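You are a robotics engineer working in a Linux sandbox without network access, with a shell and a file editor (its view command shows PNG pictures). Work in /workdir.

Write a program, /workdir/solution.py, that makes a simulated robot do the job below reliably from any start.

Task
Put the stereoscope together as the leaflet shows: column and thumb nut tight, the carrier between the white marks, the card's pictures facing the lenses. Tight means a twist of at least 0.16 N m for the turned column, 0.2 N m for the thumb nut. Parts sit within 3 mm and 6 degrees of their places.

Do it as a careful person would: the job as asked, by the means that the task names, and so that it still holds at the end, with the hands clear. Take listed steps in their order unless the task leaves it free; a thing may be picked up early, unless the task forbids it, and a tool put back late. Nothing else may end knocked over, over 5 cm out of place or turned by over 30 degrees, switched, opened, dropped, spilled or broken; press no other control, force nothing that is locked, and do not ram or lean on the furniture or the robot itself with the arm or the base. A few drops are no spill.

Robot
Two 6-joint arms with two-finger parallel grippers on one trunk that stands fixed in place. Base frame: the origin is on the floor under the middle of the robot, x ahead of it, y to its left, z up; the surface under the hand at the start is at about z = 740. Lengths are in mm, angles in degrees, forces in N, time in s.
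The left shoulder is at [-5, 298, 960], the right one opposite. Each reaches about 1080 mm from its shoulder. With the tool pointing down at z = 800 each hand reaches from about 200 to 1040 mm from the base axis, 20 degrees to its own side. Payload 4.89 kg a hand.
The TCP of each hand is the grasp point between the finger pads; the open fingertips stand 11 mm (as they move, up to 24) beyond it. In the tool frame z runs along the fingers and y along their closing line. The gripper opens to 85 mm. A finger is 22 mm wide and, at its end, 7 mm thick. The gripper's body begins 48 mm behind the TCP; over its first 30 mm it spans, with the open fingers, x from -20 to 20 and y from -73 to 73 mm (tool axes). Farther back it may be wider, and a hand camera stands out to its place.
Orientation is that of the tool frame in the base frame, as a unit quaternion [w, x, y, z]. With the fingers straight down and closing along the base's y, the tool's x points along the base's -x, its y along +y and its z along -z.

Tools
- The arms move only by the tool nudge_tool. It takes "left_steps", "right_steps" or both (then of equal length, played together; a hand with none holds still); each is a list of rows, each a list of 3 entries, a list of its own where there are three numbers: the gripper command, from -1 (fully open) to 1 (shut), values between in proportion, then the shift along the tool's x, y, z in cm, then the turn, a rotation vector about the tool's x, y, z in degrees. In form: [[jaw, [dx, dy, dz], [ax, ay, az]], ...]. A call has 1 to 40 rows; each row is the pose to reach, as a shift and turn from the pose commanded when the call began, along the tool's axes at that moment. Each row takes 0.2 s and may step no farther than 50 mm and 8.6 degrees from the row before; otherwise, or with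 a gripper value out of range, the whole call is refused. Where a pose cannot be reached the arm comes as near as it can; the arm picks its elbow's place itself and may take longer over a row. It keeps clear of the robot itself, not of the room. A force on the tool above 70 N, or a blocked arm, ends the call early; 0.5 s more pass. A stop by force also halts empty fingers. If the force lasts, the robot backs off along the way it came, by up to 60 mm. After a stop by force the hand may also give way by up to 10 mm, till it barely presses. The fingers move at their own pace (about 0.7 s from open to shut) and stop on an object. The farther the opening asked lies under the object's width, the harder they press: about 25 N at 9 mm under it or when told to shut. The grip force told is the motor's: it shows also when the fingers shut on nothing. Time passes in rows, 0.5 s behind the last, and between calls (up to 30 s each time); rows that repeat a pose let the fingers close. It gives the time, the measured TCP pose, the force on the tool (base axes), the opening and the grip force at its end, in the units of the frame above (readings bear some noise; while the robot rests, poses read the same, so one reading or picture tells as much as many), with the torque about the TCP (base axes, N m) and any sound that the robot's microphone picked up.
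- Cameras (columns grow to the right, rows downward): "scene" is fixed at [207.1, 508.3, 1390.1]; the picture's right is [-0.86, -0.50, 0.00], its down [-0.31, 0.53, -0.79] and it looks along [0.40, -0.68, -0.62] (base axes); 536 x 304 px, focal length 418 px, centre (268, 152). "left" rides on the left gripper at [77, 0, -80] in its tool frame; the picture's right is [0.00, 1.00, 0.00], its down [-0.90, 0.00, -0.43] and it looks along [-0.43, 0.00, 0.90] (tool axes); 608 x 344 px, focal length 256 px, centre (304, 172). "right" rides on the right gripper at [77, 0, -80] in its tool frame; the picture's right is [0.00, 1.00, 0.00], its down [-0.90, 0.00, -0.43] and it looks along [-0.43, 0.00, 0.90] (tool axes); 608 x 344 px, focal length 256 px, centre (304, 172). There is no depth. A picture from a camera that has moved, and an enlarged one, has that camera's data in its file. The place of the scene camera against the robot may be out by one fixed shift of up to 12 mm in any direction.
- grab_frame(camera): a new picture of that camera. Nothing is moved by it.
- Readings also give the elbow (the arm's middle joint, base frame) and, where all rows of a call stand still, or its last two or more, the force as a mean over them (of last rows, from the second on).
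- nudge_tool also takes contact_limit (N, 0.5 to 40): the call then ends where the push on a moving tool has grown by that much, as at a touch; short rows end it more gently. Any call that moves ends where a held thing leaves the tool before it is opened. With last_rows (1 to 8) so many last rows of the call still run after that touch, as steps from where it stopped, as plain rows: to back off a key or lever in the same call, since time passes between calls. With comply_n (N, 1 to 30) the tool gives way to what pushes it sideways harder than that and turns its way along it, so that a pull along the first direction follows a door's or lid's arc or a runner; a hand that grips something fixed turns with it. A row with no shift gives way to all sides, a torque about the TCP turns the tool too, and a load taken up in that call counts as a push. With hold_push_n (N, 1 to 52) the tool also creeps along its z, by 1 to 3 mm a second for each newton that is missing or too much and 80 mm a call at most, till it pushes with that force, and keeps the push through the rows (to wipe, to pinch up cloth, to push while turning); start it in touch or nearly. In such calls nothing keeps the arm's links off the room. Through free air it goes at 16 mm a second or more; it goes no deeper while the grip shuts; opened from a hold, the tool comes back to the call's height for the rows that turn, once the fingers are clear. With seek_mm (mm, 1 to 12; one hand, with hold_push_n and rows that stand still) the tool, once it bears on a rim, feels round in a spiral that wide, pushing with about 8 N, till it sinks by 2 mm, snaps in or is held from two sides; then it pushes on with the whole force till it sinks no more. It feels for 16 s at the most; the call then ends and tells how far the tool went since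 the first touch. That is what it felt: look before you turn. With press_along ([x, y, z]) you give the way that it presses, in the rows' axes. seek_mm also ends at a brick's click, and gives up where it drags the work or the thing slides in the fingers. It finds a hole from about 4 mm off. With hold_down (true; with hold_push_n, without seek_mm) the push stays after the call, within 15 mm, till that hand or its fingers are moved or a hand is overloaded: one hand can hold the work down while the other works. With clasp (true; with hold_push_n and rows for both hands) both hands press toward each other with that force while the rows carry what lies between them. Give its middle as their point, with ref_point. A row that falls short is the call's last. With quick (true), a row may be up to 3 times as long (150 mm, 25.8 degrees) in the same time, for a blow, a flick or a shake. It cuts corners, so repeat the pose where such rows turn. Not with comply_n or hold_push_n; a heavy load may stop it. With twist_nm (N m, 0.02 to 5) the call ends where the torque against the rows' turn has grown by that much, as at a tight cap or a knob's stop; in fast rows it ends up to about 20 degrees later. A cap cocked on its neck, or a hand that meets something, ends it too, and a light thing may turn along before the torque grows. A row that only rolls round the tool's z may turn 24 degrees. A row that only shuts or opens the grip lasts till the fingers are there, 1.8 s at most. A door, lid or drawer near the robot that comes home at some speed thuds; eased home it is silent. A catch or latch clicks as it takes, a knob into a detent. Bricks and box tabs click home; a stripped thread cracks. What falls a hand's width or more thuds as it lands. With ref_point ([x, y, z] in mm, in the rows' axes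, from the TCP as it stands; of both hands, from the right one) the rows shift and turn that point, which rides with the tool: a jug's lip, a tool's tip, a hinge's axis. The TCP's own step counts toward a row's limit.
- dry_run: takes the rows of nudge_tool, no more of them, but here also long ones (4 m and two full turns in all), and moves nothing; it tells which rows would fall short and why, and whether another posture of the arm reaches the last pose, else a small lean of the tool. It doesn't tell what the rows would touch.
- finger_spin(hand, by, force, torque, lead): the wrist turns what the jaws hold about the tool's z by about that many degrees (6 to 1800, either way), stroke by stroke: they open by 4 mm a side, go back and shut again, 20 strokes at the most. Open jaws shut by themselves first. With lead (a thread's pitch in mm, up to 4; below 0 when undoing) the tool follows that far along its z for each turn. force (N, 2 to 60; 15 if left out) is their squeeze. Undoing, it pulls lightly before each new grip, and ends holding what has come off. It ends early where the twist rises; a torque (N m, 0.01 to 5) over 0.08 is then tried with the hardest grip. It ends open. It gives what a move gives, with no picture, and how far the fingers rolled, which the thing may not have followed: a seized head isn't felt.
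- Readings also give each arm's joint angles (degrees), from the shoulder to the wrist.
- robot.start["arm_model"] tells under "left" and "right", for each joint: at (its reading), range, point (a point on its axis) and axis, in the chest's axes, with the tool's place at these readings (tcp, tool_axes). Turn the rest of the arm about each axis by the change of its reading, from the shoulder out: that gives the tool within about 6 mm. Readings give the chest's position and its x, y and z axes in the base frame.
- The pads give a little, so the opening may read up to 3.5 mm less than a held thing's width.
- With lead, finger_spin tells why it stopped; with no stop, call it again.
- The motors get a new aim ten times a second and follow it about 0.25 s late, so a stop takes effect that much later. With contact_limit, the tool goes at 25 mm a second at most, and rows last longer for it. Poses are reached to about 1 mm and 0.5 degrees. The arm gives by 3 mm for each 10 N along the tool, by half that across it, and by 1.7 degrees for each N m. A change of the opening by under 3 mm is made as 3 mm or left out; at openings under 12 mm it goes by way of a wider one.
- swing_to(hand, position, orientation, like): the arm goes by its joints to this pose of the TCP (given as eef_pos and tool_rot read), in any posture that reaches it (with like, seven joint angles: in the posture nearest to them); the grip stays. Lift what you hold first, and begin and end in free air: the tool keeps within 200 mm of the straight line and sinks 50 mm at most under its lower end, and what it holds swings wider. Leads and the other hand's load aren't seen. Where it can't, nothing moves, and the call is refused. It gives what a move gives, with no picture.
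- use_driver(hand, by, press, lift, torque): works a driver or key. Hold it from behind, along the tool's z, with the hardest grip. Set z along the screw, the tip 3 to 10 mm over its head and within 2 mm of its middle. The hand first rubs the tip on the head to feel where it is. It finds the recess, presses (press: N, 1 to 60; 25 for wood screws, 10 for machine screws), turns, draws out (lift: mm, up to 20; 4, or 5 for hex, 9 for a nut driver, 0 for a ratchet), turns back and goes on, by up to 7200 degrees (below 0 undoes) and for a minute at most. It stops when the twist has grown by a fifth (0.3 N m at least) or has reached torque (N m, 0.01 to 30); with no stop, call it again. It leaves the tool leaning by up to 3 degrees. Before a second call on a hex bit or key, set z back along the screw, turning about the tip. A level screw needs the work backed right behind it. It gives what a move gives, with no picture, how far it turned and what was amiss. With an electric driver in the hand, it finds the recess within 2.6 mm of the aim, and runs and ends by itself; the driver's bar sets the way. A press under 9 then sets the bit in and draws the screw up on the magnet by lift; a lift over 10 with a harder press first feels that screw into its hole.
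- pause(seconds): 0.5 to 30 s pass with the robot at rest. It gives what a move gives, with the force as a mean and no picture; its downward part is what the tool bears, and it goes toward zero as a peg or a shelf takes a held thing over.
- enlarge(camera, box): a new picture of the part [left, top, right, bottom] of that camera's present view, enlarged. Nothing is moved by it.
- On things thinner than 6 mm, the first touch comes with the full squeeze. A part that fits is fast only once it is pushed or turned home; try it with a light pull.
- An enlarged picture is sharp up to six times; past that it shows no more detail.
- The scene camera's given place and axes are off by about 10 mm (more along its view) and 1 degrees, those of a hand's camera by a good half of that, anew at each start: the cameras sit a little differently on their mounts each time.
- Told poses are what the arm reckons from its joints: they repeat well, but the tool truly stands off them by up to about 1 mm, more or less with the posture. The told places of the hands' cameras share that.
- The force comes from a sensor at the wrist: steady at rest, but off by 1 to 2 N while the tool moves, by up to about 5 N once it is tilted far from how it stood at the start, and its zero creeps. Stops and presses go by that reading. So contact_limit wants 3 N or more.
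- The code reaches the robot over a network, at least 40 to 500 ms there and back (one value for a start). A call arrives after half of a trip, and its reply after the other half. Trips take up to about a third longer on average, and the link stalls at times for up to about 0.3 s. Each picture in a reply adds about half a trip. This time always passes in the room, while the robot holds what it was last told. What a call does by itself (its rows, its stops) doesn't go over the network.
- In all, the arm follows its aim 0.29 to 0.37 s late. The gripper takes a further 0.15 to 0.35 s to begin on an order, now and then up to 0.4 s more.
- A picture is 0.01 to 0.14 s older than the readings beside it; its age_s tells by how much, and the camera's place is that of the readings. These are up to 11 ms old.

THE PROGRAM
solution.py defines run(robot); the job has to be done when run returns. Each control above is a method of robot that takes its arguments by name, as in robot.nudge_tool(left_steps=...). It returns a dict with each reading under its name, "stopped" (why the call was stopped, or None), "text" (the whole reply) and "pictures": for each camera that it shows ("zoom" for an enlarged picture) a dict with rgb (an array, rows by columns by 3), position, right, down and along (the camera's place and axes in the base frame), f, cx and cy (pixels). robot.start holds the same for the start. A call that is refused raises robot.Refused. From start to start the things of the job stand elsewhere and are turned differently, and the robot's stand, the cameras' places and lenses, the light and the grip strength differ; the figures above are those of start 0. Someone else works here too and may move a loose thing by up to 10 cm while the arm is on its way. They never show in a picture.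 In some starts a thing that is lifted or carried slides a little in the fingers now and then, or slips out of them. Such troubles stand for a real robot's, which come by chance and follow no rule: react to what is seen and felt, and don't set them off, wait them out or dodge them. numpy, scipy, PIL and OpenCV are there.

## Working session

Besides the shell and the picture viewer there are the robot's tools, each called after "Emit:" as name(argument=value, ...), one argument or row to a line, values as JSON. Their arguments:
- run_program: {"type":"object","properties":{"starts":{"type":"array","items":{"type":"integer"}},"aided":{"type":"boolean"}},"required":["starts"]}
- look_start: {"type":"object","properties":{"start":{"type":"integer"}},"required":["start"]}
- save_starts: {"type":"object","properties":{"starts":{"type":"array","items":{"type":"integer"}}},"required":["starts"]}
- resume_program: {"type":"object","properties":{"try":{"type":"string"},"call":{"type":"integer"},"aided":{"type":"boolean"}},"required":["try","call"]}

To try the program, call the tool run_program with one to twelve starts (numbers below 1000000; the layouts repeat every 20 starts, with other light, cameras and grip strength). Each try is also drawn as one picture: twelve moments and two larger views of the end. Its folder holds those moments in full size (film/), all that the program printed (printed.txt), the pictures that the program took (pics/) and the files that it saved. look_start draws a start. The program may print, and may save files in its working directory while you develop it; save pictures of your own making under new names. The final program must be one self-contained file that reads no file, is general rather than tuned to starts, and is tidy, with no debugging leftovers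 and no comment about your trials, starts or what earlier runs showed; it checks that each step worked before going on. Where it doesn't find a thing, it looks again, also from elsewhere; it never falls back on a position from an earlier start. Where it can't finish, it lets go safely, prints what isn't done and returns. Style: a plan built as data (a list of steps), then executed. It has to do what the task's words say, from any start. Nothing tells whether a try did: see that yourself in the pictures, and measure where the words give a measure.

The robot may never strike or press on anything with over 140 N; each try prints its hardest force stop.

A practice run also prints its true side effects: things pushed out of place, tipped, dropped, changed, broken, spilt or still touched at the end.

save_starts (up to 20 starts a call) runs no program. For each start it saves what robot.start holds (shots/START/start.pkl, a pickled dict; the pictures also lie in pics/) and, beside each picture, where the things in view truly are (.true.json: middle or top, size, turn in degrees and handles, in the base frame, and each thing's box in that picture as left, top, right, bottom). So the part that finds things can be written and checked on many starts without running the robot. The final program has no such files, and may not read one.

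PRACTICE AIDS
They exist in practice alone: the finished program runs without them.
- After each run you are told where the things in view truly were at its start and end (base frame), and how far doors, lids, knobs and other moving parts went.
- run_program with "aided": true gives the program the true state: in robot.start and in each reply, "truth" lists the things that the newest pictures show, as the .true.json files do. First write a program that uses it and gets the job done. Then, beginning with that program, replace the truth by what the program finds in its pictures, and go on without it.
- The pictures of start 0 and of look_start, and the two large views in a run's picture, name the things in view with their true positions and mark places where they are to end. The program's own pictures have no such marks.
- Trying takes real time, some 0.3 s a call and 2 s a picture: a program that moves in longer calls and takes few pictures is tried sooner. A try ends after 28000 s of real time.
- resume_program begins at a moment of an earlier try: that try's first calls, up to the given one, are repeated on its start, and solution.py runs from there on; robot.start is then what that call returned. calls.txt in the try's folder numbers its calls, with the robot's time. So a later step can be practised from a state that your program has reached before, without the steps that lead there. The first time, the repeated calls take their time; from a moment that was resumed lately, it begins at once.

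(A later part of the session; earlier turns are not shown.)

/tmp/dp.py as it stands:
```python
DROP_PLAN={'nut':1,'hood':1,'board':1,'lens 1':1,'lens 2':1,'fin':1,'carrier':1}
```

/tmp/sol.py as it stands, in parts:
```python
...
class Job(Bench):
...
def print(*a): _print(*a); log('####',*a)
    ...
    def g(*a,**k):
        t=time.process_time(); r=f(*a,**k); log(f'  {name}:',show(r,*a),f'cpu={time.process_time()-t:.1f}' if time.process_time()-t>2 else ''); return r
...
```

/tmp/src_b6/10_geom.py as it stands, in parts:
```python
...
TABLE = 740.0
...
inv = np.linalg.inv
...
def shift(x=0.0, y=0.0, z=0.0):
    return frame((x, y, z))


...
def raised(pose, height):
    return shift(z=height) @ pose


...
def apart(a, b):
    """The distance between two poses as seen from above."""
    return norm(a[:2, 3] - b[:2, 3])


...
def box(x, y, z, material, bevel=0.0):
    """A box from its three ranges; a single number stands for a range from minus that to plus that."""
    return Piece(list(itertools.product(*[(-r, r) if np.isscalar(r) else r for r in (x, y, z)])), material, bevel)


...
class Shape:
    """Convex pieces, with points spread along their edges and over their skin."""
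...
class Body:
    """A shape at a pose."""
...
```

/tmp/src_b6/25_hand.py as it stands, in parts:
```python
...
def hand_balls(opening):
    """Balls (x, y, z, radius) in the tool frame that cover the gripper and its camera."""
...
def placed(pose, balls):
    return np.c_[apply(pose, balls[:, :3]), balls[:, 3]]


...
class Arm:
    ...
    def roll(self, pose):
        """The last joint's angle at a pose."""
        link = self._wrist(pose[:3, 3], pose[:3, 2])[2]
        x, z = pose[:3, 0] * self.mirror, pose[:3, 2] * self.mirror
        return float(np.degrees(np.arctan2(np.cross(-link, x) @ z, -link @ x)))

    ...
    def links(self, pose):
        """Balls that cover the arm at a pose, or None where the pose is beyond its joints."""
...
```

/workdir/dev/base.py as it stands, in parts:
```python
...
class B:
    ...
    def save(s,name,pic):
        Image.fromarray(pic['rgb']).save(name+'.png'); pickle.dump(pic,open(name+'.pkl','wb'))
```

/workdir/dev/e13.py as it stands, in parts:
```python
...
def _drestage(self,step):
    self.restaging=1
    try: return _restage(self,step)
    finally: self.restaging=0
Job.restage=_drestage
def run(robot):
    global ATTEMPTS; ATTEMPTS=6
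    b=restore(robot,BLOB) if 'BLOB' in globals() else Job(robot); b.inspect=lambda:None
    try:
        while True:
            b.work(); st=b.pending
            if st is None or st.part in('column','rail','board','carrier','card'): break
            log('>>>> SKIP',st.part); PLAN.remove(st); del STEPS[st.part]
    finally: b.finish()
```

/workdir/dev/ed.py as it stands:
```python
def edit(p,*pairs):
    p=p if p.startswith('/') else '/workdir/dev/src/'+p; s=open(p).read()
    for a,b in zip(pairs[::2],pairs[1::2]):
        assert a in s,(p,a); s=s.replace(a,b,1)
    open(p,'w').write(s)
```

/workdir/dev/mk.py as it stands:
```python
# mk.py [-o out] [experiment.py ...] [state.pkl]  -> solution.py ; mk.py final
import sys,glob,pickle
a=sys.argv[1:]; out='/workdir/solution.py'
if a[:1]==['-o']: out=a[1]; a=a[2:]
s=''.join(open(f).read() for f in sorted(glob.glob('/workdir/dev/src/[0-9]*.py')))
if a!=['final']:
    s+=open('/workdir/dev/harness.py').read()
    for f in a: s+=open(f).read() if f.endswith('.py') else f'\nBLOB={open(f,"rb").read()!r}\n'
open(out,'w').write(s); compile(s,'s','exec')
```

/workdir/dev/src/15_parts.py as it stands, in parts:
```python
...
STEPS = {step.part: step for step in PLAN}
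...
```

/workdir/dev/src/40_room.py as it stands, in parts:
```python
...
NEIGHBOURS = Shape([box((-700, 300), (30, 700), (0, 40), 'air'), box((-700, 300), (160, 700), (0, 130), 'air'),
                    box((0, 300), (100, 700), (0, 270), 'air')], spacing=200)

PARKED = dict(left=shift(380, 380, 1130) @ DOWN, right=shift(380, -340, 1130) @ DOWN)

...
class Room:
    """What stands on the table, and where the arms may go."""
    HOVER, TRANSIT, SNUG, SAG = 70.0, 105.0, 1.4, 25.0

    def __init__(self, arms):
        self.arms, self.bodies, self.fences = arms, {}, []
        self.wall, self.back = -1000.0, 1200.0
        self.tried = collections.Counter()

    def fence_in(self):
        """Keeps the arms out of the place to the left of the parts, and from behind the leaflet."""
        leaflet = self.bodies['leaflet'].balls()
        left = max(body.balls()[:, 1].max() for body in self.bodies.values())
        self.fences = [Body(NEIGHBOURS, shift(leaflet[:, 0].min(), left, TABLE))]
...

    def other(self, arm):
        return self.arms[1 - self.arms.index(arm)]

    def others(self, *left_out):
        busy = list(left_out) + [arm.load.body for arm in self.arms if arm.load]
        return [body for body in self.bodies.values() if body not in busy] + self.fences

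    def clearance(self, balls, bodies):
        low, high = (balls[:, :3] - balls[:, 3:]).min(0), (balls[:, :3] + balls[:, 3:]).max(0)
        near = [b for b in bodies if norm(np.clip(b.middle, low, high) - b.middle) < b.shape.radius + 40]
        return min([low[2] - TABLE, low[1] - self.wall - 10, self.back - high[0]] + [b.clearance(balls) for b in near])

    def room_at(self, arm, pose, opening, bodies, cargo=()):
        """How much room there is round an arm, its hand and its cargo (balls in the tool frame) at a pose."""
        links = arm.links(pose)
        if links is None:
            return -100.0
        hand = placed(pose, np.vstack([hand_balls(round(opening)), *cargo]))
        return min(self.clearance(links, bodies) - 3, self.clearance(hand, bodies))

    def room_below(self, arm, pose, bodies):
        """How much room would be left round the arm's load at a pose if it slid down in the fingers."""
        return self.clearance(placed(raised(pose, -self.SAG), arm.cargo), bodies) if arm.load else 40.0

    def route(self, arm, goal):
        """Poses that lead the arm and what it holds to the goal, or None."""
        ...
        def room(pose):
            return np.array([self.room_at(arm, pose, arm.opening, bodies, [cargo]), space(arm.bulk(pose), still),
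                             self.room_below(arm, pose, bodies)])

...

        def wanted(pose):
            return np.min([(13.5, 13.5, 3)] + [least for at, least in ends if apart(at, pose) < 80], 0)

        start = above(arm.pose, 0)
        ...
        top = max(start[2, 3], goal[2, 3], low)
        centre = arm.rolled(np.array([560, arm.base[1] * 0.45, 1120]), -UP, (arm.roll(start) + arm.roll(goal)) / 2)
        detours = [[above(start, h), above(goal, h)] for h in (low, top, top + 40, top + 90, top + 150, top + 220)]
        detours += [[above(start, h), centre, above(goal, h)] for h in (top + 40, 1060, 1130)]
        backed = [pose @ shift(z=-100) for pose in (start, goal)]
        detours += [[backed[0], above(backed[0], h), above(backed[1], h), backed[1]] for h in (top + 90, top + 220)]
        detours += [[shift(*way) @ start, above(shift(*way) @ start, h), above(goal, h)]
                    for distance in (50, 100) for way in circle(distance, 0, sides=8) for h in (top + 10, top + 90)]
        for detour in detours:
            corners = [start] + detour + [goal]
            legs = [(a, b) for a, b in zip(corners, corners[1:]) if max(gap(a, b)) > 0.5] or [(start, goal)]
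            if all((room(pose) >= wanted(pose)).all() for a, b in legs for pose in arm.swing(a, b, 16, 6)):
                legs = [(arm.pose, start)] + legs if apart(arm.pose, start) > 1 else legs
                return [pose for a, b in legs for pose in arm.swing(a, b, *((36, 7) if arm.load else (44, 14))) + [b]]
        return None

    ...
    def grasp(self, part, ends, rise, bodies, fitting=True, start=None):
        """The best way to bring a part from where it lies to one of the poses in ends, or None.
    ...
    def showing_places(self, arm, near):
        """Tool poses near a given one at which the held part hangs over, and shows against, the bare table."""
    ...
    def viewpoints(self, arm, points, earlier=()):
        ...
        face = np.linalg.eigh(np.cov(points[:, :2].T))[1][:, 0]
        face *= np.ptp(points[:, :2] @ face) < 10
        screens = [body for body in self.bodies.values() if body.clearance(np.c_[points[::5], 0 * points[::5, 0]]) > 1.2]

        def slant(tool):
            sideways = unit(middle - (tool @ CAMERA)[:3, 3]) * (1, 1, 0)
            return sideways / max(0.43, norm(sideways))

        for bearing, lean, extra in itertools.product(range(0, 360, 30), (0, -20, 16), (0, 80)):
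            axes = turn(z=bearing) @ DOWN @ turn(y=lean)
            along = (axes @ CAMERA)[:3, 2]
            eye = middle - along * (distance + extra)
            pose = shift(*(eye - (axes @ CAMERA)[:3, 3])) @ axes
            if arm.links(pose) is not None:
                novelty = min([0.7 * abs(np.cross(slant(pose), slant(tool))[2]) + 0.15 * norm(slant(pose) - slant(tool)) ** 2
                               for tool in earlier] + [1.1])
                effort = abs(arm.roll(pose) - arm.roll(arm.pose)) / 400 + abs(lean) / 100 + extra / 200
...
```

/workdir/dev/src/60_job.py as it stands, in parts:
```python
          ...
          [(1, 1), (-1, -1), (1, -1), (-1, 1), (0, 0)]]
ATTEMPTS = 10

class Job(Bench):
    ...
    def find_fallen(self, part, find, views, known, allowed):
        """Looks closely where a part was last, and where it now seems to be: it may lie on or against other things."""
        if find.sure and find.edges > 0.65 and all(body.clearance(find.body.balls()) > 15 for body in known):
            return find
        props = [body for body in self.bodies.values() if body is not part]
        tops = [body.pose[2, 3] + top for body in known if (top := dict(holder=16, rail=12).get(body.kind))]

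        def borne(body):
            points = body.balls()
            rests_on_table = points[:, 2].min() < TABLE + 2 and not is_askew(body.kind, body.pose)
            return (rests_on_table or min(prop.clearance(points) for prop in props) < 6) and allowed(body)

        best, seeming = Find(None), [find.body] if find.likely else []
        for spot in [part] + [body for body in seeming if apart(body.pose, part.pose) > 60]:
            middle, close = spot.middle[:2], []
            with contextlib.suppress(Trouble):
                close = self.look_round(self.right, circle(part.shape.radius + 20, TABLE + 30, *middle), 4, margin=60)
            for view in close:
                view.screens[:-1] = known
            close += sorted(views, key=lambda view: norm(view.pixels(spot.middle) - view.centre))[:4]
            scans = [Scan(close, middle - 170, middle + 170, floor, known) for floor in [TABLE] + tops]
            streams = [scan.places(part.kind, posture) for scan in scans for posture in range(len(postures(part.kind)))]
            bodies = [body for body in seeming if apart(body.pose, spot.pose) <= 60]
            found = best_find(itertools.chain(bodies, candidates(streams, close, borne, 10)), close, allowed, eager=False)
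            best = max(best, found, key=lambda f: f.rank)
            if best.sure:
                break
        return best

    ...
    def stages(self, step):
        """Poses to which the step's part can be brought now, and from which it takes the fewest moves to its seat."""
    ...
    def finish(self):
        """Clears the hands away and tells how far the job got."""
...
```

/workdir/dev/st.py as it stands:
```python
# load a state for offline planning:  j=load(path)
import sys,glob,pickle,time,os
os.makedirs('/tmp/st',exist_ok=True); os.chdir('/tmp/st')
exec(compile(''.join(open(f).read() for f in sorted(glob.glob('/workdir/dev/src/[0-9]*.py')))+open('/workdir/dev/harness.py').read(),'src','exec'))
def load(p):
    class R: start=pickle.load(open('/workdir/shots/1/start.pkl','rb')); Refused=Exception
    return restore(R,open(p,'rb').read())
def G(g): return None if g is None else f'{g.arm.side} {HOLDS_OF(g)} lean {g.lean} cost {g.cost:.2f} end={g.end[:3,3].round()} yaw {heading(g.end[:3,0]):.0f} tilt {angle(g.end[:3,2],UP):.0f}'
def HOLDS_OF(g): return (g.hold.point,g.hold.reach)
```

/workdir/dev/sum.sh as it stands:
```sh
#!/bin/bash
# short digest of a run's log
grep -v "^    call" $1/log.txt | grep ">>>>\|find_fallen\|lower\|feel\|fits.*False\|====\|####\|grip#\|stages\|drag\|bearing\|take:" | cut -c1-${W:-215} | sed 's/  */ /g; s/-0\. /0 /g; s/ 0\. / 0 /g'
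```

```bash
cd /workdir; awk '/DROP board/{f=1} f' runs/039_start128/log.txt | grep "^    call\|####\|====" | cut -c1-200 | head -30; grep -n "" runs/039_start128/calls.txt | sed -n '455,475p' | cut -c1-200; python3 - <<'EOF'
import glob
from PIL import Image
fs=sorted((f for f in glob.glob('/workdir/runs/039_start128/pics/*.png') if '/000_' not in f),key=lambda f:int(f.rsplit('/',1)[1].split('_')[0]))[-10:-4]
print(fs)
M=Image.new('RGB',(1216,344*3))
for i,f in enumerate(fs): M.paste(Image.open(f).convert('RGB').resize((608,344)).rotate(180),(608*(i%2),344*(i//2)))
M.save('/workdir/dev/t.png')
EOF
```

```text
#### board: the board was dropped
    call447 t=1106.7 r  {} pos=[814.0, -280.5, 1095.0] F=[0.5, 0.5, -1.3] T=0.01 o=0.0  
    call448 t=1110.0 r  {'quick': True} pos=[450.3, -149.3, 1100.3] F=[0.4, 0.7, -0.8] T=-0.01 o=0.0  
    call450 t=1113.0 r  {'quick': True} pos=[450.3, -348.9, 1100.2] F=[0.8, 0.5, -0.9] T=0.0 o=0.0  
    call452 t=1116.2 r  {'quick': True} pos=[700.0, -319.8, 1101.0] F=[-0.3, 0.8, -1.0] T=-0.01 o=0.0  
    call454 t=1118.8 r  {'quick': True} pos=[789.9, -279.9, 1100.3] F=[0.6, 1.3, -1.0] T=-0.01 o=0.0  
    call456 t=1122.0 r  {'quick': True} pos=[720.3, -249.8, 1100.1] F=[0.7, -0.2, -0.7] T=0.0 o=0.0  
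    call458 t=1126.2 r  {'quick': True} pos=[720.1, -20.7, 1099.8] F=[0.8, 0.3, -0.5] T=0.0 o=0.0  
    call460 t=1130.6 r  {'quick': True} pos=[619.7, 149.7, 1099.3] F=[0.3, 0.8, -1.8] T=0.0 o=0.0  
    call462 t=1133.8 r  {'quick': True} pos=[449.7, 60.3, 1099.6] F=[0.4, 0.3, -0.9] T=0.01 o=0.0  
    call464 t=1162.2 r  {'quick': True} pos=[829.7, -288.1, 878.7] F=[0.5, 1.1, -0.6] T=0.04 o=0.0  
    call466 t=1166.2 r  {'quick': True} pos=[826.2, -273.3, 879.5] F=[0.3, 0.4, -0.6] T=0.0 o=0.0  
    call468 t=1169.0 r  {'quick': True} pos=[820.7, -268.0, 879.0] F=[0.1, 0.3, -0.7] T=-0.01 o=0.0  
===== board t 1169.0 call 470
    call471 t=1200.4 r  {'quick': True} pos=[707.1, -262.0, 979.4] F=[0.1, 0.3, -0.3] T=-0.01 o=0.0  
    call473 t=1204.0 r  {'quick': True} pos=[704.2, -239.9, 980.1] F=[0.4, -0.2, -0.5] T=-0.02 o=0.0  
    call475 t=1208.2 r  {'quick': True} pos=[729.1, -244.3, 1019.0] F=[0.2, 0.7, -0.7] T=-0.01 o=0.0  
    call477 t=1210.9 r  {'quick': True} pos=[734.7, -249.6, 1019.4] F=[0.4, 1.3, -0.3] T=-0.02 o=0.0  
#### board: the board is not on the rail
    call479 t=1215.7 r  {'quick': True} pos=[379.5, -339.4, 1129.4] F=[0.0, 0.7, -0.9] T=-0.01 o=0.0  
#### Not done: board, lens 1, lens 2, fin, carrier, card
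455:455 1119.1 s grab_frame
456:456 1122.0 s nudge_tool
457:457 1122.3 s grab_frame
458:458 1126.2 s nudge_tool
459:459 1126.6 s grab_frame
460:460 1130.6 s nudge_tool
461:461 1131.0 s grab_frame
462:462 1133.8 s nudge_tool
463:463 1134.2 s grab_frame
464:464 1162.2 s nudge_tool
465:465 1162.5 s enlarge
466:466 1166.2 s nudge_tool
467:467 1166.5 s enlarge
468:468 1169.0 s nudge_tool
469:469 1169.3 s enlarge
470:470 1170.1 s enlarge
471:471 1200.4 s nudge_tool
472:472 1200.8 s enlarge
473:473 1204.0 s nudge_tool
474:474 1204.3 s enlarge
475:475 1208.2 s nudge_tool
['/workdir/runs/039_start128/pics/510_right.png', '/workdir/runs/039_start128/pics/512_right.png', '/workdir/runs/039_start128/pics/515_zoom.png', '/workdir/runs/039_start128/pics/517_zoom.png', '/workdir/runs/039_start128/pics/519_zoom.png', '/workdir/runs/039_start128/pics/520_zoom.png']
```

View /workdir/dev/t.png

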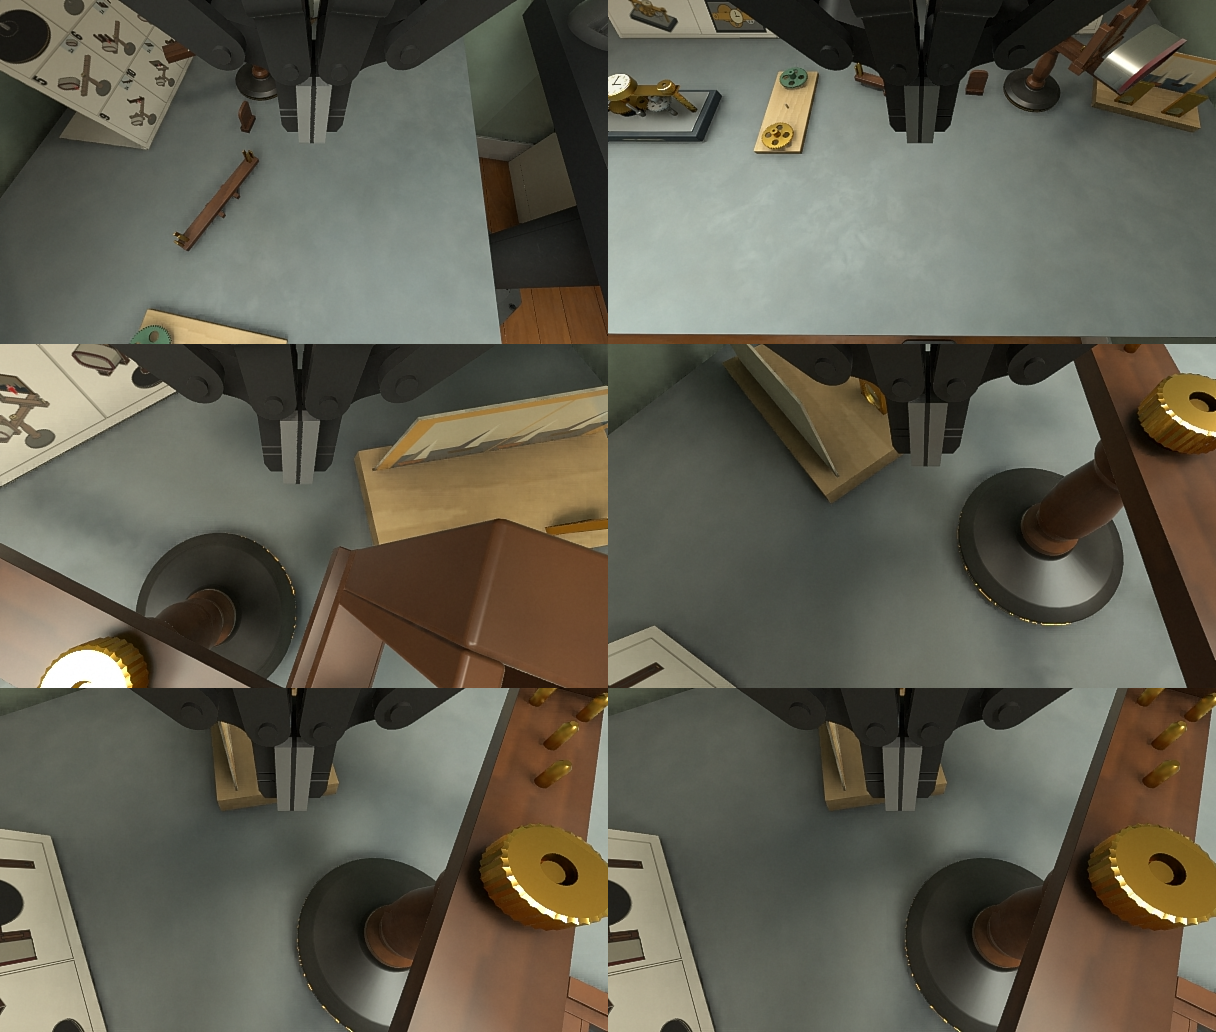

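```bash
cd /workdir; cat > /tmp/q.py <<'EOF'
exec(open('/workdir/dev/st.py').read())
j=load('/workdir/runs/039_start123/state_489_trouble.pkl'); st=STEPS['board']; p=j.bodies['board']; arm=j.right; R=j.room
ld=arm.load; arm.load=None; p.pose=ld.origin
pl=j.stages(st); g=R.grasp(p,pl,30,R.others(p),fitting=False); print(G(g)); arm.load=ld
def setpose(a,T):
    q=Rotation.from_matrix(T[:3,:3]).as_quat(); j.link.readings[a.side+'_eef_pos']=T[:3,3]; j.link.readings[a.side+'_tool_rot']=np.r_[q[3],q[:3]]
setpose(arm,raised(ld.origin@inv(ld.grip),30)); setpose(j.left,PARKED['left']); j.link.readings['right_opening']=34.7
print(arm.pose, arm.roll(arm.pose))
for goal in itertools.islice(R.showing_places(arm,raised(g.end,30)@inv(ld.grip)),2):
    print(goal,arm.roll(goal),R.route(arm,goal) is not None)
bodies=R.others()
for name,T in(('start',arm.pose),('goal',goal)):
  for h in range(0,330,30):
    P=raised(T,h); print(name,h,round(R.room_at(arm,P,34.7,bodies,[arm.cargo]),1),round(R.room_below(arm,P,bodies),1),[(b.kind,round(b.clearance(np.vstack([placed(P,np.vstack([hand_balls(35),arm.cargo])),arm.links(P)])))) for b in bodies if arm.links(P) is not None and b.clearance(np.vstack([placed(P,np.vstack([hand_balls(35),arm.cargo])),arm.links(P)]))<25])
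EOF
python3 /tmp/q.py
```

```text
right ((0, 0, 44), 5.5) lean -90 cost 1.30 end=[ 443. -281.  751.] yaw 180 tilt 93
[[  -1.      0.01   -0.06  799.4 ]
 [   0.01    1.      0.   -282.71]
 [   0.06   -0.     -1.    796.8 ]
 [   0.      0.      0.      1.  ]] 0.7984714783800687
[[  -1.      0.     -0.06  482.72]
 [   0.      1.      0.   -281.  ]
 [   0.06    0.     -1.    811.8 ]
 [   0.      0.      0.      1.  ]] 0.6533900460552441 False
[[  -1.      0.     -0.06  463.58]
 [   0.      1.      0.   -234.81]
 [   0.06    0.     -1.    811.8 ]
 [   0.      0.      0.      1.  ]] 6.844028777733043 False
start 0 23.8 5.0 [('holder', 24)]
start 30 34.0 27.1 []
start 60 34.0 34.4 []
start 90 15.8 34.7 [('hood', 16)]
start 120 9.7 12.6 [('hood', 10)]
start 150 9.0 9.0 [('hood', 9)]
start 180 26.0 9.7 []
start 210 37.0 30.5 []
start 240 37.0 40.0 []
start 270 37.0 40.0 []
start 300 37.0 40.0 []
goal 0 27.4 20.0 []
goal 30 37.0 40.0 []
goal 60 34.3 40.0 []
goal 90 34.5 34.3 []
goal 120 37.0 35.3 []
goal 150 37.0 40.0 []
goal 180 37.0 40.0 []
goal 210 37.0 40.0 []
goal 240 37.0 40.0 []
goal 270 37.0 276.2 []
goal 300 37.0 276.2 []
```

```bash
cd /workdir; python3 - <<'EOF'
exec(open('/workdir/dev/ed.py').read())
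edit('40_room.py',
"""        def wanted(pose):
            return np.min([(13.5, 13.5, 3)] + [least for at, least in ends if apart(at, pose) < 80], 0)
""","""        def wanted(pose):
            return np.min([margins] + [least for at, least in ends if apart(at, pose) < 80], 0)
""",
"""        for detour in detours:
            corners""","""        for margins, detour in itertools.product(self.MARGINS, detours):
            corners""",
"""    HOVER, TRANSIT, SNUG, SAG = 70.0, 105.0, 1.4, 25.0
""","""    HOVER, TRANSIT, SNUG, SAG = 70.0, 105.0, 1.4, 25.0
    # The room wanted on a way, at best and at least: from things, from the other arm, and under a load that has slid.
    MARGINS = (13.5, 13.5, 3), (6, 13.5, -10)
""",
"""PARKED = dict(""","""OVER_TABLE = Shape([box(1200, 1200, (0, 90), 'air')], spacing=500)
OVER_RAIL = Shape([box((-150, 170), 65, (0, 95), 'air')], spacing=200)
PARKED = dict(""",
"""box((0, 300), (100, 700), (0, 270), 'air')], spacing=200)

""","""box((0, 300), (100, 700), (0, 270), 'air')], spacing=200)
""",
"""    def other(self, arm):
""","""    @contextlib.contextmanager
    def wary(self):
        \"\"\"For a while, keeps the arms out of all places where a lost part may stand: on the table and on the rail.\"\"\"
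        fences, rails = self.fences, [body for body in self.bodies.values() if body.kind == 'rail']
        self.fences = fences + [Body(OVER_TABLE, shift(z=TABLE))] + [Body(OVER_RAIL, rail.pose) for rail in rails]
        try:
            yield
        finally:
            self.fences = fences

    def other(self, arm):
""",
"(0, -20, 16), (0, 80)):","(0, -20, 16), (0, 80, 160)):")
edit('60_job.py',"""            with contextlib.suppress(Trouble):
                close = self.look_round""","""            with contextlib.suppress(Trouble), self.room.wary():
                close = self.look_round""","ATTEMPTS = 10","ATTEMPTS = 16")
EOF
python3 /tmp/q.py | sed -n '6,16p' | grep "True\|False"; cat dev/events.py | head -30; for d in runs/0[23]*; do [ -f $d/log.txt ] && echo "$d takes $(grep -c '  take:' $d/log.txt) out $(grep -c '^####.*\(left the tool\|slipped out\)' $d/log.txt) $(grep '^####.*\(left the tool\|slipped out\)' $d/log.txt | cut -d: -f1 | cut -c6- | tr '\n' ' ')"; done
```

```text
 [   0.      0.      0.      1.  ]] 0.6533900460552441 True
 [   0.      0.      0.      1.  ]] 6.844028777733043 True
def drop(kind,rest,x,y,yaw,skip=0):
    def e(s,side):
        p=s.held[side]
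        if p is not None and p.kind==kind and p.pose[2,3]>800 and (kind not in('nut','column') or kind not in s.turned):
            G2={}; exec(compile(''.join(open(f).read() for f in sorted(glob.glob('/workdir/dev/src/[123]*.py'))),'x','exec'),G2)
            s.held[side]=None; s.open[side]=0.; p.pose=shift(x,y,740)@turn(z=yaw)@G2['rests'](kind)[rest]
            for d in range(0,400,10):
                for a in range(0,360,45):
                    p.pose=shift(x+d*np.cos(a*DEGREE),y+d*np.sin(a*DEGREE),740)@turn(z=yaw)@G2['rests'](kind)[rest]
                    if all(b is p or b.clearance(p.balls())>15 for b in s.bodies): print('FAKE drop',kind,p.middle.round(),'call',s.calls); return 'the held thing left the tool'
    return e
runs/023_start41 takes 11 out 0 
runs/024_start42 takes 8 out 0 
runs/025_start42 takes 0 out 0 
runs/026_start42 takes 0 out 0 
runs/027_start47 takes 11 out 0 
runs/028_start41 takes 5 out 1 board 
runs/029_start41 takes 0 out 0 
runs/030_start1 takes 12 out 0 
runs/031_start46 takes 4 out 0 
runs/031_start52 takes 11 out 0 
runs/032_start45 takes 10 out 0 
runs/032_start46 takes 11 out 0 
runs/032_start59 takes 11 out 0 
runs/033_start60 takes 13 out 0 
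runs/033_start63 takes 12 out 1 lens 1 
runs/033_start64 takes 11 out 1 fin 
runs/033_start68 takes 11 out 0 
runs/034_start60 takes 1 out 0 
runs/035_start60 takes 5 out 0 
runs/036_start100 takes 13 out 0 
runs/036_start102 takes 11 out 0 
runs/036_start106 takes 2 out 1 rail 
runs/036_start109 takes 11 out 1 rail 
runs/036_start111 takes 10 out 0 
runs/036_start63 takes 10 out 0 
runs/037_start106 takes 0 out 0 
runs/038_start106 takes 2 out 0 
runs/039_start123 takes 11 out 3 rail nut board 
runs/039_start128 takes 12 out 2 hood board 
```

```bash
cd /workdir; python3 - <<'EOF'
exec(open('/workdir/dev/ed.py').read())
edit('/workdir/dev/e13.py',"ATTEMPTS=6","ATTEMPTS=8",
"""    self.restaging=1
""","""    self.restaging=1
    if step.part=='card' and globals().get('STOP_CARD'): raise StopIteration
""","""    finally: b.finish()""","""    except StopIteration: pass
    finally: b.finish()""")
EOF
echo "DROP_PLAN={'lens 1':1,'lens 2':1,'fin':1,'carrier':1,'card':1}; STOP_CARD=1" > /tmp/dp.py; python3 dev/mk.py /tmp/dp.py dev/e13.py
```

```text
(no output)
```

Emit:
run_program(
  starts=[124,133],
  aided=true,
)

```text
start 124: the program ran to its end; ended at 899 s after 294 calls; force stops 0; side effects: none; picture: runs/040_start124/film.png
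truly, at the start (base frame, mm): iron foot middle [608.0, -160.0, 759.0], turned 177.0 degrees; slide rail middle [853.0, -179.0, 751.0], turned -93.0 degrees; eye hood middle [552.0, -28.0, 771.0], turned -58.0 degrees; lens board middle [670.0, 114.0, 777.0], turned 129.0 degrees; framed lens middle [697.0, -420.0, 779.0], turned -4.0 degrees; framed lens middle [690.0, -509.0, 779.0], turned -4.0 degrees; dividing fin middle [764.0, -116.0, 770.0], turned 8.0 degrees; card carrier middle [770.0, 99.0, 769.0], turned 0.0 degrees; stereo card middle [763.0, -470.0, 790.0], turned -4.0 degrees; turned column middle [478.0, -252.0, 799.0], turned -58.0 degrees; thumb nut middle [594.0, -304.0, 747.0], turned -115.0 degrees; new wheel middle [605.0, 275.0, 764.0], turned -90.0 degrees; slotted holder middle [728.0, -467.0, 748.0], turned -94.0 degrees; peg board middle [680.0, 275.0, 752.0], turned -90.0 degrees; corroded wheel middle [755.0, 275.0, 764.0], turned -90.0 degrees
truly, at the end (base frame, mm): iron foot middle [608.0, -160.0, 759.0], turned 177.0 degrees; slide rail middle [827.0, -232.0, 751.0], turned -96.0 degrees; eye hood middle [552.0, -28.0, 771.0], turned -58.0 degrees; lens board middle [670.0, 114.0, 777.0], turned 129.0 degrees; framed lens middle [697.0, -420.0, 779.0], turned -4.0 degrees; framed lens middle [690.0, -509.0, 779.0], turned -4.0 degrees; dividing fin middle [764.0, -116.0, 770.0], turned 8.0 degrees; card carrier middle [770.0, 99.0, 769.0], turned 0.0 degrees; stereo card middle [763.0, -470.0, 790.0], turned -4.0 degrees; turned column middle [608.0, -160.0, 825.0], turned 105.0 degrees; thumb nut middle [594.0, -304.0, 747.0], turned -115.0 degrees; knurled nut middle [660.0, 452.0, 831.0], turned -90.0 degrees; escape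 wheel middle [651.0, 487.0, 805.0], turned -90.0 degrees; dial bridge middle [660.0, 540.0, 830.0], turned -90.0 degrees; new wheel middle [605.0, 275.0, 764.0], turned -90.0 degrees
rail: the fingers met something on their way round the rail
rail: the fingertips met nothing to slide
rail: the fingertips met nothing to slide
rail: the fingertips met nothing to slide
rail: the fingertips met nothing to slide
rail: the fingertips met nothing to slide
rail: the fingertips met nothing to slide
rail: the fingertips met nothing to slide
Not done: rail, nut, hood, board, lens 1, lens 2, fin, carrier, card

start 133: the program ran to its end; ended at 1859 s after 713 calls; force stops 0; side effects: none; picture: runs/040_start133/film.png
truly, at the start (base frame, mm): iron foot middle [616.0, -187.0, 759.0], turned -32.0 degrees; slide rail middle [879.0, -254.0, 751.0], turned -93.0 degrees; eye hood middle [523.0, 9.0, 771.0], turned -147.0 degrees; lens board middle [668.0, 162.0, 777.0], turned -73.0 degrees; framed lens middle [746.0, -388.0, 779.0], turned -6.0 degrees; framed lens middle [736.0, -477.0, 779.0], turned -6.0 degrees; dividing fin middle [778.0, -82.0, 770.0], turned 24.0 degrees; card carrier middle [744.0, 38.0, 769.0], turned 108.0 degrees; stereo card middle [811.0, -441.0, 790.0], turned -6.0 degrees; turned column middle [603.0, -309.0, 799.0], turned -90.0 degrees; thumb nut middle [609.0, -413.0, 747.0], turned -115.0 degrees; new wheel middle [655.0, 325.0, 764.0], turned -90.0 degrees; peg board middle [730.0, 325.0, 752.0], turned -90.0 degrees; corroded wheel middle [805.0, 325.0, 764.0], turned -90.0 degrees; slotted holder middle [776.0, -437.0, 748.0], turned -96.0 degrees
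truly, at the end (base frame, mm): iron foot middle [616.0, -187.0, 759.0], turned -33.0 degrees; slide rail middle [627.0, -187.0, 871.0], turned -4.0 degrees; eye hood middle [498.0, -178.0, 903.0], turned -5.0 degrees; lens board middle [532.0, -181.0, 909.0], turned -5.0 degrees; framed lens middle [529.0, -212.0, 925.0], turned -5.0 degrees; framed lens middle [535.0, -151.0, 925.0], turned -5.0 degrees; dividing fin middle [563.0, -183.0, 902.0], turned -4.0 degrees; card carrier middle [716.0, -193.0, 889.0], turned 176.0 degrees; stereo card middle [765.0, -435.0, 757.0], turned 85.0 degrees; turned column middle [616.0, -187.0, 825.0], turned 99.0 degrees; thumb nut middle [616.0, -187.0, 879.0], turned 55.0 degrees
lens 1: the lens was dropped
lens 2: the lens was dropped
fin: the fin was dropped
carrier: the carrier was dropped
card: the card was dropped
Not done: card
```

```bash
cd /workdir; awk '/===== rail/{f=1} f' runs/040_start124/log.txt | grep -v "examine \(foot\|holder\|leaflet\|hood\|nut\|carrier\|board\|fin\|card\|lens\)\|quick" | cut -c1-190 | head -48; echo; W=210 dev/sum.sh runs/040_start133 | awk '/lens 1/{f=1} f'
```

```text
===== rail t 159.3 call 63
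  choose_bearing: 0.0 cpu=27.2
  confirm#10 column n=2 0.77 last=0.76 d=[ 0.1 -0.2 -0.2 -0.   0.1  2.7] at=[ 608.5 -159.3  765.8] yaw=175.2 tilt=0.1 ERR=[ 0.4  0.7 -0.2] T105/0
  examine#11 rail n=1 e=0.87 c=0.72 d=[-0.2 -0.   1.1  0.1 -0.   0. ] at=[ 854.3 -169.   741.2] yaw=-92.8 tilt=0.1 ERR=[ 0.8 -0.   1.2] T-93/0
    call71 t=202.1 r  {} pos=[853.7, -181.0, 835.6] F=[-0.5, 0.1, 0.5] T=0.01 o=46.9  
  confirm#12 rail n=2 0.85 last=0.81 d=[ 0.  -0.2  0.3  0.1  0.   0. ] at=[ 854.1 -169.   741.6] yaw=-92.8 tilt=0.1 ERR=[ 0.6 -0.   1.6] T-93/0
    call73 t=206.5 r  {'contact_limit': 5} pos=[853.8, -181.0, 779.9] F=[-0.3, -0.3, -0.1] T=0.01 o=46.9 stopped in row 11 (right hand): the force on the tool changed by as much as was asked
#### rail: the fingers met something on their way round the rail
    call74 t=207.6 r  {} pos=[853.8, -180.9, 780.4] F=[-0.3, -0.1, 0.1] T=0.02 o=46.9  
    call75 t=209.7 r  {} pos=[853.4, -180.8, 850.9] F=[-0.3, -0.2, -0.1] T=0.01 o=46.9  
    call76 t=211.4 r  {} pos=[853.4, -180.8, 850.9] F=[-0.4, -0.2, -0.2] T=0.02 o=0.0  
  examine rail n=8 e=0.14 c=0.37 d=[ 14.1  -6.8   0.2  -0.1  -0.  176.1] at=[ 846.7 -182.8  741.8] yaw=83.3 tilt=0.1 ERR=[20.8 59.1  1.8] T-96/0
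  examine rail n=8 e=0.12 c=0.16 d=[-0.1  0.3  0.3 -0.  -0.  -0.1] at=[ 608.4 -159.   860.3] yaw=-0.1 tilt=0.0 ERR=[-208.6   73.   120.3] T-96/0
  examine rail n=8 e=0.80 c=0.70 d=[ 2.4 -2.6  1.5 -0.  -0.2  0. ] at=[ 829.3 -222.1  741.5] yaw=-96.1 tilt=0.2 ERR=[ 1.2 -0.   1.6] T-96/0
  examine rail n=8 e=0.80 c=0.71 d=[-0.2 -0.4 -0.2  0.   0.1 -0. ] at=[ 828.9 -221.9  741.3] yaw=-96.2 tilt=0.1 ERR=[0.8 0.2 1.4] T-96/0
  examine rail n=8 e=0.82 c=0.72 d=[  19.6   -0.2    4.2   -3.3   -1.3 -179.8] at=[ 828.5 -222.1  754.8] yaw=-96.3 tilt=178.9 ERR=[ 0.5 -0.2 -7.1] T-96/0
  examine rail n=8 e=0.77 c=0.69 d=[  26.2   -3.2    7.4   -0.2   27.1 -178. ] at=[ 825.7 -221.8  755.5] yaw=-96.1 tilt=154.2 ERR=[ 2.5 -0.3 -5.5] T-96/0
  examine rail n=8 e=0.77 c=0.69 d=[ -6.2   3.2   7.4 -17.3  -0.1   0. ] at=[ 825.7 -221.8  755.5] yaw=-96.1 tilt=154.2 ERR=[ 2.5 -0.3 -5.5] T-96/0
  examine rail n=8 e=0.71 c=0.69 d=[-2.7 -1.2  5.5  2.3  1.4  0.7] at=[ 827.2 -221.7  759.3] yaw=-96.8 tilt=176.4 ERR=[-0.6 -0.2 -2.2] T-96/0
  examine rail n=8 e=0.59 c=0.65 d=[ 16.8  -0.4   2.1   1.    6.  179.3] at=[ 825.4 -220.6  767.4] yaw=-97.6 tilt=172.6 ERR=[-2.4  0.2  6.6] T-96/0
  examine rail n=8 e=0.65 c=0.59 d=[-2.3 -0.1  3.7  1.5  1.6 -0.4] at=[ 832.  -184.2  756.3] yaw=-95.8 tilt=178.0 ERR=[ 4.3 38.1 -5.9] T-96/0
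  examine rail n=8 e=0.80 c=0.71 d=[-0.2  0.2  1.1  0.   0.   0. ] at=[ 828.9 -221.9  741.1] yaw=-96.1 tilt=0.1 ERR=[0.9 0.2 1. ] T-96/0
  examine rail n=8 e=0.65 c=0.71 d=[ 0.3 -1.5 -2.   0.   0.2 -1. ] at=[ 827.1 -222.4  748.3] yaw=-97.1 tilt=4.0 ERR=[-1.   0.5  9. ] T-96/0
  examine rail n=8 e=0.56 c=0.64 d=[ 19.4   0.2   1.7  -0.1   5.6 179.5] at=[ 823.4 -239.1  767.4] yaw=-97.8 tilt=172.0 ERR=[ -4.4 -18.4   6.8] T-96/0
  examine rail n=8 e=0.60 c=0.67 d=[-2.4 -0.8  0.8 -6.  -0.2  0.1] at=[ 820.6 -224.8  760.1] yaw=-96.0 tilt=125.8 ERR=[ 1.4 -3.7  2.7] T-96/0
  find_fallen: rail e=0.82 c=0.72 at=[ 828.5 -222.1  754.8] yaw=-96.3 tilt=178.9 ERR=[ 0.5 -0.2 -7.1] T-96/0 cpu=54.2
  survey: wall -629.0 mount [3.15 0.5  0.08 0.11 0.03 0.56] cpu=71.1
===== rail t 269.4 call 101
  choose_bearing: 0.0 cpu=29.0
  stages: 22 [(90, 90), (135, 90), (180, 90), (-135, 90), (-90, 90), (-45, 90), (0, 90), (45, 90), (90, 90), (135, 90), (180, 90), (-135, 90), (-90, 90), (-45, 90), (0, 90), (45, 90), (-90, 
  drag: right at [ 829. -236.  783.] z [ 0.  0. -1.] way [11.71 58.85  0.  ] 
    call102 t=300.9 r  {} pos=[824.3, -195.4, 921.8] F=[0.5, -0.4, 0.1] T=0.02 o=0.0  
    call104 t=306.6 r  {'contact_limit': 5} pos=[828.7, -235.9, 795.4] F=[-0.4, -0.2, 0.8] T=0.04 o=0.0  
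    call105 t=309.9 r  {'contact_limit': 3} pos=[829.1, -235.7, 777.8] F=[-0.3, -0.1, 0.7] T=0.02 o=0.0  
#### rail: the fingertips met nothing to slide
    call106 t=311.0 r  {} pos=[829.1, -235.7, 777.8] F=[-0.2, -0.1, 0.8] T=0.03 o=0.0  
    call107 t=313.1 r  {} pos=[829.0, -235.7, 847.8] F=[-0.2, -0.1, -0.2] T=0.02 o=0.0  
    call108 t=314.2 r  {} pos=[829.0, -235.7, 847.8] F=[-0.2, 0.1, -0.2] T=0.01 o=0.0  
  examine rail n=8 e=0.83 c=0.71 d=[-2.2  1.   3.1  0.9  2.5 -0.5] at=[ 827.9 -220.9  756.9] yaw=-95.9 tilt=179.0 ERR=[ 0.   1.2 -5.1] T-96/0
  examine rail n=8 e=0.79 c=0.71 d=[ 2.2 -2.5  1.2 -0.  -0.2  0. ] at=[ 829.3 -222.   741.2] yaw=-96.1 tilt=0.2 ERR=[1.3 0.1 1.2] T-96/0
  examine rail n=8 e=0.79 c=0.73 d=[ 1.3 -0.9  3.6 -1.7  0.4  0.2] at=[ 828.7 -222.3  753.4] yaw=-96.1 tilt=179.2 ERR=[ 0.5 -0.3 -8.6] T-96/0
  examine rail n=8 e=0.77 c=0.72 d=[ -6.3   1.2  11.8 -22.9  -0.1   0. ] at=[ 828.5 -222.3  753.2] yaw=-96.1 tilt=176.8 ERR=[ 1.1 -0.3 -8.8] T-96/0
  examine rail n=8 e=0.78 c=0.73 d=[ 19.3   2.1   5.2   4.1  -3.  179.9] at=[ 828.7 -222.5  753.8] yaw=-96.1 tilt=178.1 ERR=[ 0.3 -0.4 -8.2] T-96/0
  examine rail n=8 e=0.69 c=0.72 d=[ 20.   -2.9   8.1  -0.2   1.3 179.9] at=[ 824.8 -225.3  755.7] yaw=-96.1 tilt=153.0 ERR=[ 1.7 -3.8 -5. ] T-96/0
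  examine rail n=8 e=0.78 c=0.71 d=[ 3.   3.3 -2.8 16.4 -0.1  0. ] at=[ 828.6 -222.   741.1] yaw=-96.1 tilt=0.6 ERR=[0.7 0.  1.1] T-96/0
  examine rail n=8 e=0.78 c=0.71 d=[ 0.4 -0.9  0.9  0.  -0.   0. ] at=[ 828.7 -222.1  740.9] yaw=-96.1 tilt=0.0 ERR=[0.6 0.  0.9] T-96/0
  examine rail n=8 e=0.62 c=0.69 d=[ 0.7  0.1  6.   3.8 -1.2  0.1] at=[ 826.5 -224.7  758.9] yaw=-96.2 tilt=176.2 ERR=[-0.8 -2.8 -3.1] T-96/0
  examine rail n=8 e=0.71 c=0.67 d=[-2.1 -0.   6.3 -1.6  2.8  0. ] at=[ 832.9 -183.9  753.7] yaw=-96.1 tilt=178.4 ERR=[ 4.5 38.2 -8.3] T-96/0

===== lens 1 t 639.0 call 248
 take: right (0, 0, 60) reach 11 lean 0 cost 0.43 opening 5.9 share 0.78 TRUE-in-tool=[-1.1 0 40.4] est=[-0.4 0 40.4] T-6/0 est-6/0 
>>>> DROP lens 1 row 5/29 [ 710. -332. 870.]
 grip#52 lens share=0.72/0.78 change=[0 0 0 0. 0 -0.] seen-grip=[0 0.4 -0.4 0.2 0 0. ] TRUE-in-tool=[ 19.3 -35.7 200.8] est=[-0.4 0 40.4] T49/90 est28/0
#### lens 1: the lens was dropped
 find_fallen: lens e=0.75 c=0.65 at=[ 697.7 -350.3 741.9] yaw=147.0 tilt=87.6 ERR=[2.3 0.3 0.2] T49/90 
 find_fallen: lens e=0.48 c=0.60 at=[ 740.8 -480.7 745.4] yaw=174.8 tilt=5.9 ERR=[ 2.5 -1.3 -0.8] T-6/0 cpu=53.6
===== lens 1 t 845.3 call 315
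 take: right (0, 0, 60) reach 4 lean 24 cost 1.78 opening 5.9 share 0.71 TRUE-in-tool=[-11.7 0.2 44.6] est=[-11. 0 44.9] T-6/1 est174/0 
 grip#58 lens share=0.69/0.71 change=[ 0 -1.5 1.5 -1.4 0 0 ] seen-grip=[ 0 -0.6 0.2 0 0 0 ] TRUE-in-tool=[-12.4 0.3 44.4] est=[-11. 0 43.3] T-5/1 est175/1
 lower: 1.3 [0 0.5 1.3 0.2 0.2 -0.1] 
===== lens 2 t 920.7 call 346
 stages: 6 [(90, 90), (135, 90), (180, 90), (-135, 90), (-90, 90), (45, 90)] cpu=2.7
 take: right (0, 0, 33) reach 1.5 lean 75 cost 1.98 opening 34.0 share 0.90 TRUE-in-tool=[ 9.3 -0.1 21.6] est=[ 9.3 0 21.7] T-128/90 est-143/90 
 grip#65 lens share=0.72/0.90 change=[0 0 0 0. 0 0.] seen-grip=[-0.1 0 1.3 -0.1 1.4 0.1] TRUE-in-tool=[ 9.1 -0.8 21.2] est=[ 9.3 0 21.7] T57/90 est63/90
 lower: -0.0 [0 0.5 0 0 0.2 -0.2] 
===== lens 2 t 968.6 call 366
 stages: 6 [(90, 0), (120, 0), (150, 0), (180, 0), (-150, 0), (-120, 0)] 
 take: right (0, 0, 33) reach 1.5 lean 45 cost 2.87 opening 34.0 share 0.92 TRUE-in-tool=[ 9.6 -0.3 21.5] est=[ 9.6 0 21.6] T48/90 est-95/90 
 grip#69 lens share=0.84/0.92 change=[ 0 0. 0 0. 0 0.] seen-grip=[-0.8 0.1 0.3 0.1 0.2 -0.1] TRUE-in-tool=[11. -0.8 21.6] est=[ 9.6 0 21.6] T30/0 est30/0
 lower: -1.0 [0 0.3 -1. 0 0.2 -0.1] 
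===== lens 2 t 1013.7 call 386
 take: right (0, 0, 60) reach 11 lean 0 cost 0.47 opening 5.9 share 0.79 TRUE-in-tool=[-0.9 0.2 40.2] est=[-0.1 0 40.2] T31/0 est31/0 
>>>> DROP lens 2 row 27/30 [ 437. -173. 975.]
 grip#74 lens share=0.79/0.79 change=[0 0 0. 0 0 0.] seen-grip=[-0.1 -0.7 -1.6 -0.4 0.1 0 ] TRUE-in-tool=[-30.4 -95.9 123.1] est=[-0.1 0 40.2] T-5/0 est175/0
#### lens 2: the lens was dropped
 find_fallen: lens e=0.64 c=0.47 at=[ 452.8 -148. 740. ] yaw=-25.5 tilt=1.2 ERR=[ 1.2 0.4 0 ] T155/0 cpu=14.9
===== lens 2 t 1126.7 call 430
 stages: 6 [(90, 0), (120, 0), (150, 0), (180, 0), (-150, 0), (-120, 0)] cpu=2.0
 take: right (0, 0, 56) reach 8 lean 30 cost 2.07 opening 34.0 share 0.85 TRUE-in-tool=[12.1 -0.3 34.9] est=[11.6 0 35.2] T155/0 est-25/0 
 grip#78 lens share=0.85/0.85 change=[0 0 0 0 0 -0.] seen-grip=[-0.2 0.3 -0.4 0.3 -0.8 0 ] TRUE-in-tool=[12.6 -0.8 33.6] est=[11.6 0 35.2] T-150/0 est30/0
 lower: -0.4 [ 0.1 -0.4 -0.4 -0.3 -0.2 0.1] 
===== lens 2 t 1188.5 call 450
 take: right (0, 0, 60) reach 4 lean 0 cost 0.61 opening 5.9 share 0.78 TRUE-in-tool=[ 0.1 0.3 47.2] est=[ 0.3 0 47.2] T-150/0 est30/0 
 grip#83 lens share=0.76/0.78 change=[ 0 0. 0 0 0 0.] seen-grip=[-0.1 -0.6 -1.7 -0.3 0 0. ] TRUE-in-tool=[ 1.1 -0.2 47.7] est=[ 0.3 0 47.2] T-5/0 est175/0
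 lower: 0.1 [ 0.2 0.3 0.1 0.2 0.1 -0.1] 
===== fin t 1249.9 call 475
 take: right (0, 0, 46) reach 12 lean 0 cost 0.01 opening 5.9 share 0.82 TRUE-in-tool=[ 0.4 -1. 28. ] est=[-0.5 0 28. ] T24/0 est24/0 
>>>> DROP fin row 7/15 [ 714. -155. 917.]
 grip#92 fin share=0.78/0.82 change=[ 0 0 0 0 0 0.] seen-grip=[ 0.2 -0.1 -1.3 -0.1 -1.1 0.1] TRUE-in-tool=[-194. 7.8 227.4] est=[-0.5 0 28. ] T-104/97 est14/0
#### fin: the fin was dropped
 find_fallen: fin e=0.62 c=0.65 at=[ 928. -106. 749.8] yaw=75.5 tilt=97.7 ERR=[ 0.2 0.4 -1.2] T-104/97 cpu=37.4
===== fin t 1384.6 call 530
 stages: 6 [(90, 0), (120, 0), (150, 0), (180, 0), (-150, 0), (-120, 0)] 
 take: left (0, 0, 24) reach 4.5 lean 52 cost 4.09 opening 38.0 share 0.87 TRUE-in-tool=[10.6 0.8 14.8] est=[11.5 0 14.2] T-104/97 est76/97 
 grip#96 fin share=0.87/0.87 change=[ 0 0 0 0 0 -0.] seen-grip=[0 0.3 -0.9 0.6 0.1 0.1] TRUE-in-tool=[10. 0.4 14.4] est=[11.5 0 14.2] T-60/0 est120/0
 lower: 1.1 [ 0.3 -0.3 1.1 0.1 -0.1 0 ] 
===== fin t 1459.0 call 555
 take: right (0, 0, 46) reach 4 lean 0 cost 0.47 opening 5.9 share 0.85 TRUE-in-tool=[-0.1 -0.4 36.3] est=[ 0.2 0 36.3] T-60/0 est-60/0 
 grip#101 fin share=0.82/0.85 change=[ 0 0. 0 0. 0 -0.] seen-grip=[ 0.1 0 -0.9 0 -0.8 0 ] TRUE-in-tool=[ 0.3 -0.6 36.5] est=[ 0.2 0 36.3] T-4/0 est-4/0
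 lower: 0.2 [-0.2 0 0.2 0 -0.1 0.1] 
===== carrier t 1529.9 call 582
 take: right (0, 0, 19) reach 4.5 lean 0 cost 0.28 opening 22.0 share 0.69 TRUE-in-tool=[ 0.1 -1.1 9.5] est=[-0.2 0 9.5] T108/0 est108/0 
>>>> DROP carrier row 18/19 [ 717. -193. 905.]
 grip#109 carrier share=0.72/0.69 change=[ 0 0 0 0 0 -0.] seen-grip=[ 0.1 -0.2 -0.7 -0.7 0 -0.2] TRUE-in-tool=[ 17.2 -7.5 174.7] est=[-0.2 0 9.5] T135/0 est176/0
#### carrier: the carrier was dropped
 find_fallen: carrier e=0.53 c=0.53 at=[ 724.6 -210. 740.5] yaw=-44.4 tilt=2.9 ERR=[0.5 1. 0.4] T135/0 cpu=38.5
===== carrier t 1695.3 call 643
 take: right (0, 42, 19) reach 4.5 lean 24 cost 2.16 opening 22.0 share 0.64 TRUE-in-tool=[-42.9 -0.2 27.9] est=[-42.2 0 27.6] T136/0 est135/0 
 grip#114 carrier share=0.73/0.64 change=[0 0 0 0 0 0.] seen-grip=[ 0.3 -1.6 -1.1 -0.1 0 0.3] TRUE-in-tool=[-41.8 0.2 27. ] est=[-42.2 0 27.6] T176/0 est176/0
 lower: -0.2 [-0.1 0 -0.2 0.1 -0.3 -0.2] 
===== card t 1761.7 call 671
 take: right (0, 0, 78) reach 20 lean 12 cost 1.04 opening 2.0 share 0.72 TRUE-in-tool=[-6.1 -0.2 36.9] est=[-7.1 0 37.3] T-6/0 est-6/0 
>>>> DROP card row 3/16 [ 812. -440. 948.]
 grip#122 card share=0.68/0.72 change=[ 0 0 0 0. 0 0.] seen-grip=[-0.4 -0.1 0.1 0 0.5 0 ] TRUE-in-tool=[-56.8 46.4 267.1] est=[-7.1 0 37.3] T85/90 est-6/0
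#### card: the card was dropped
 find_fallen: card e=0.71 c=0.89 at=[ 810. -438.8 757.3] yaw=-61.8 tilt=89.8 ERR=[0.8 1.2 0.5] T85/90 cpu=10.4
===== card t 1843.6 call 712
#### Not done: card
```

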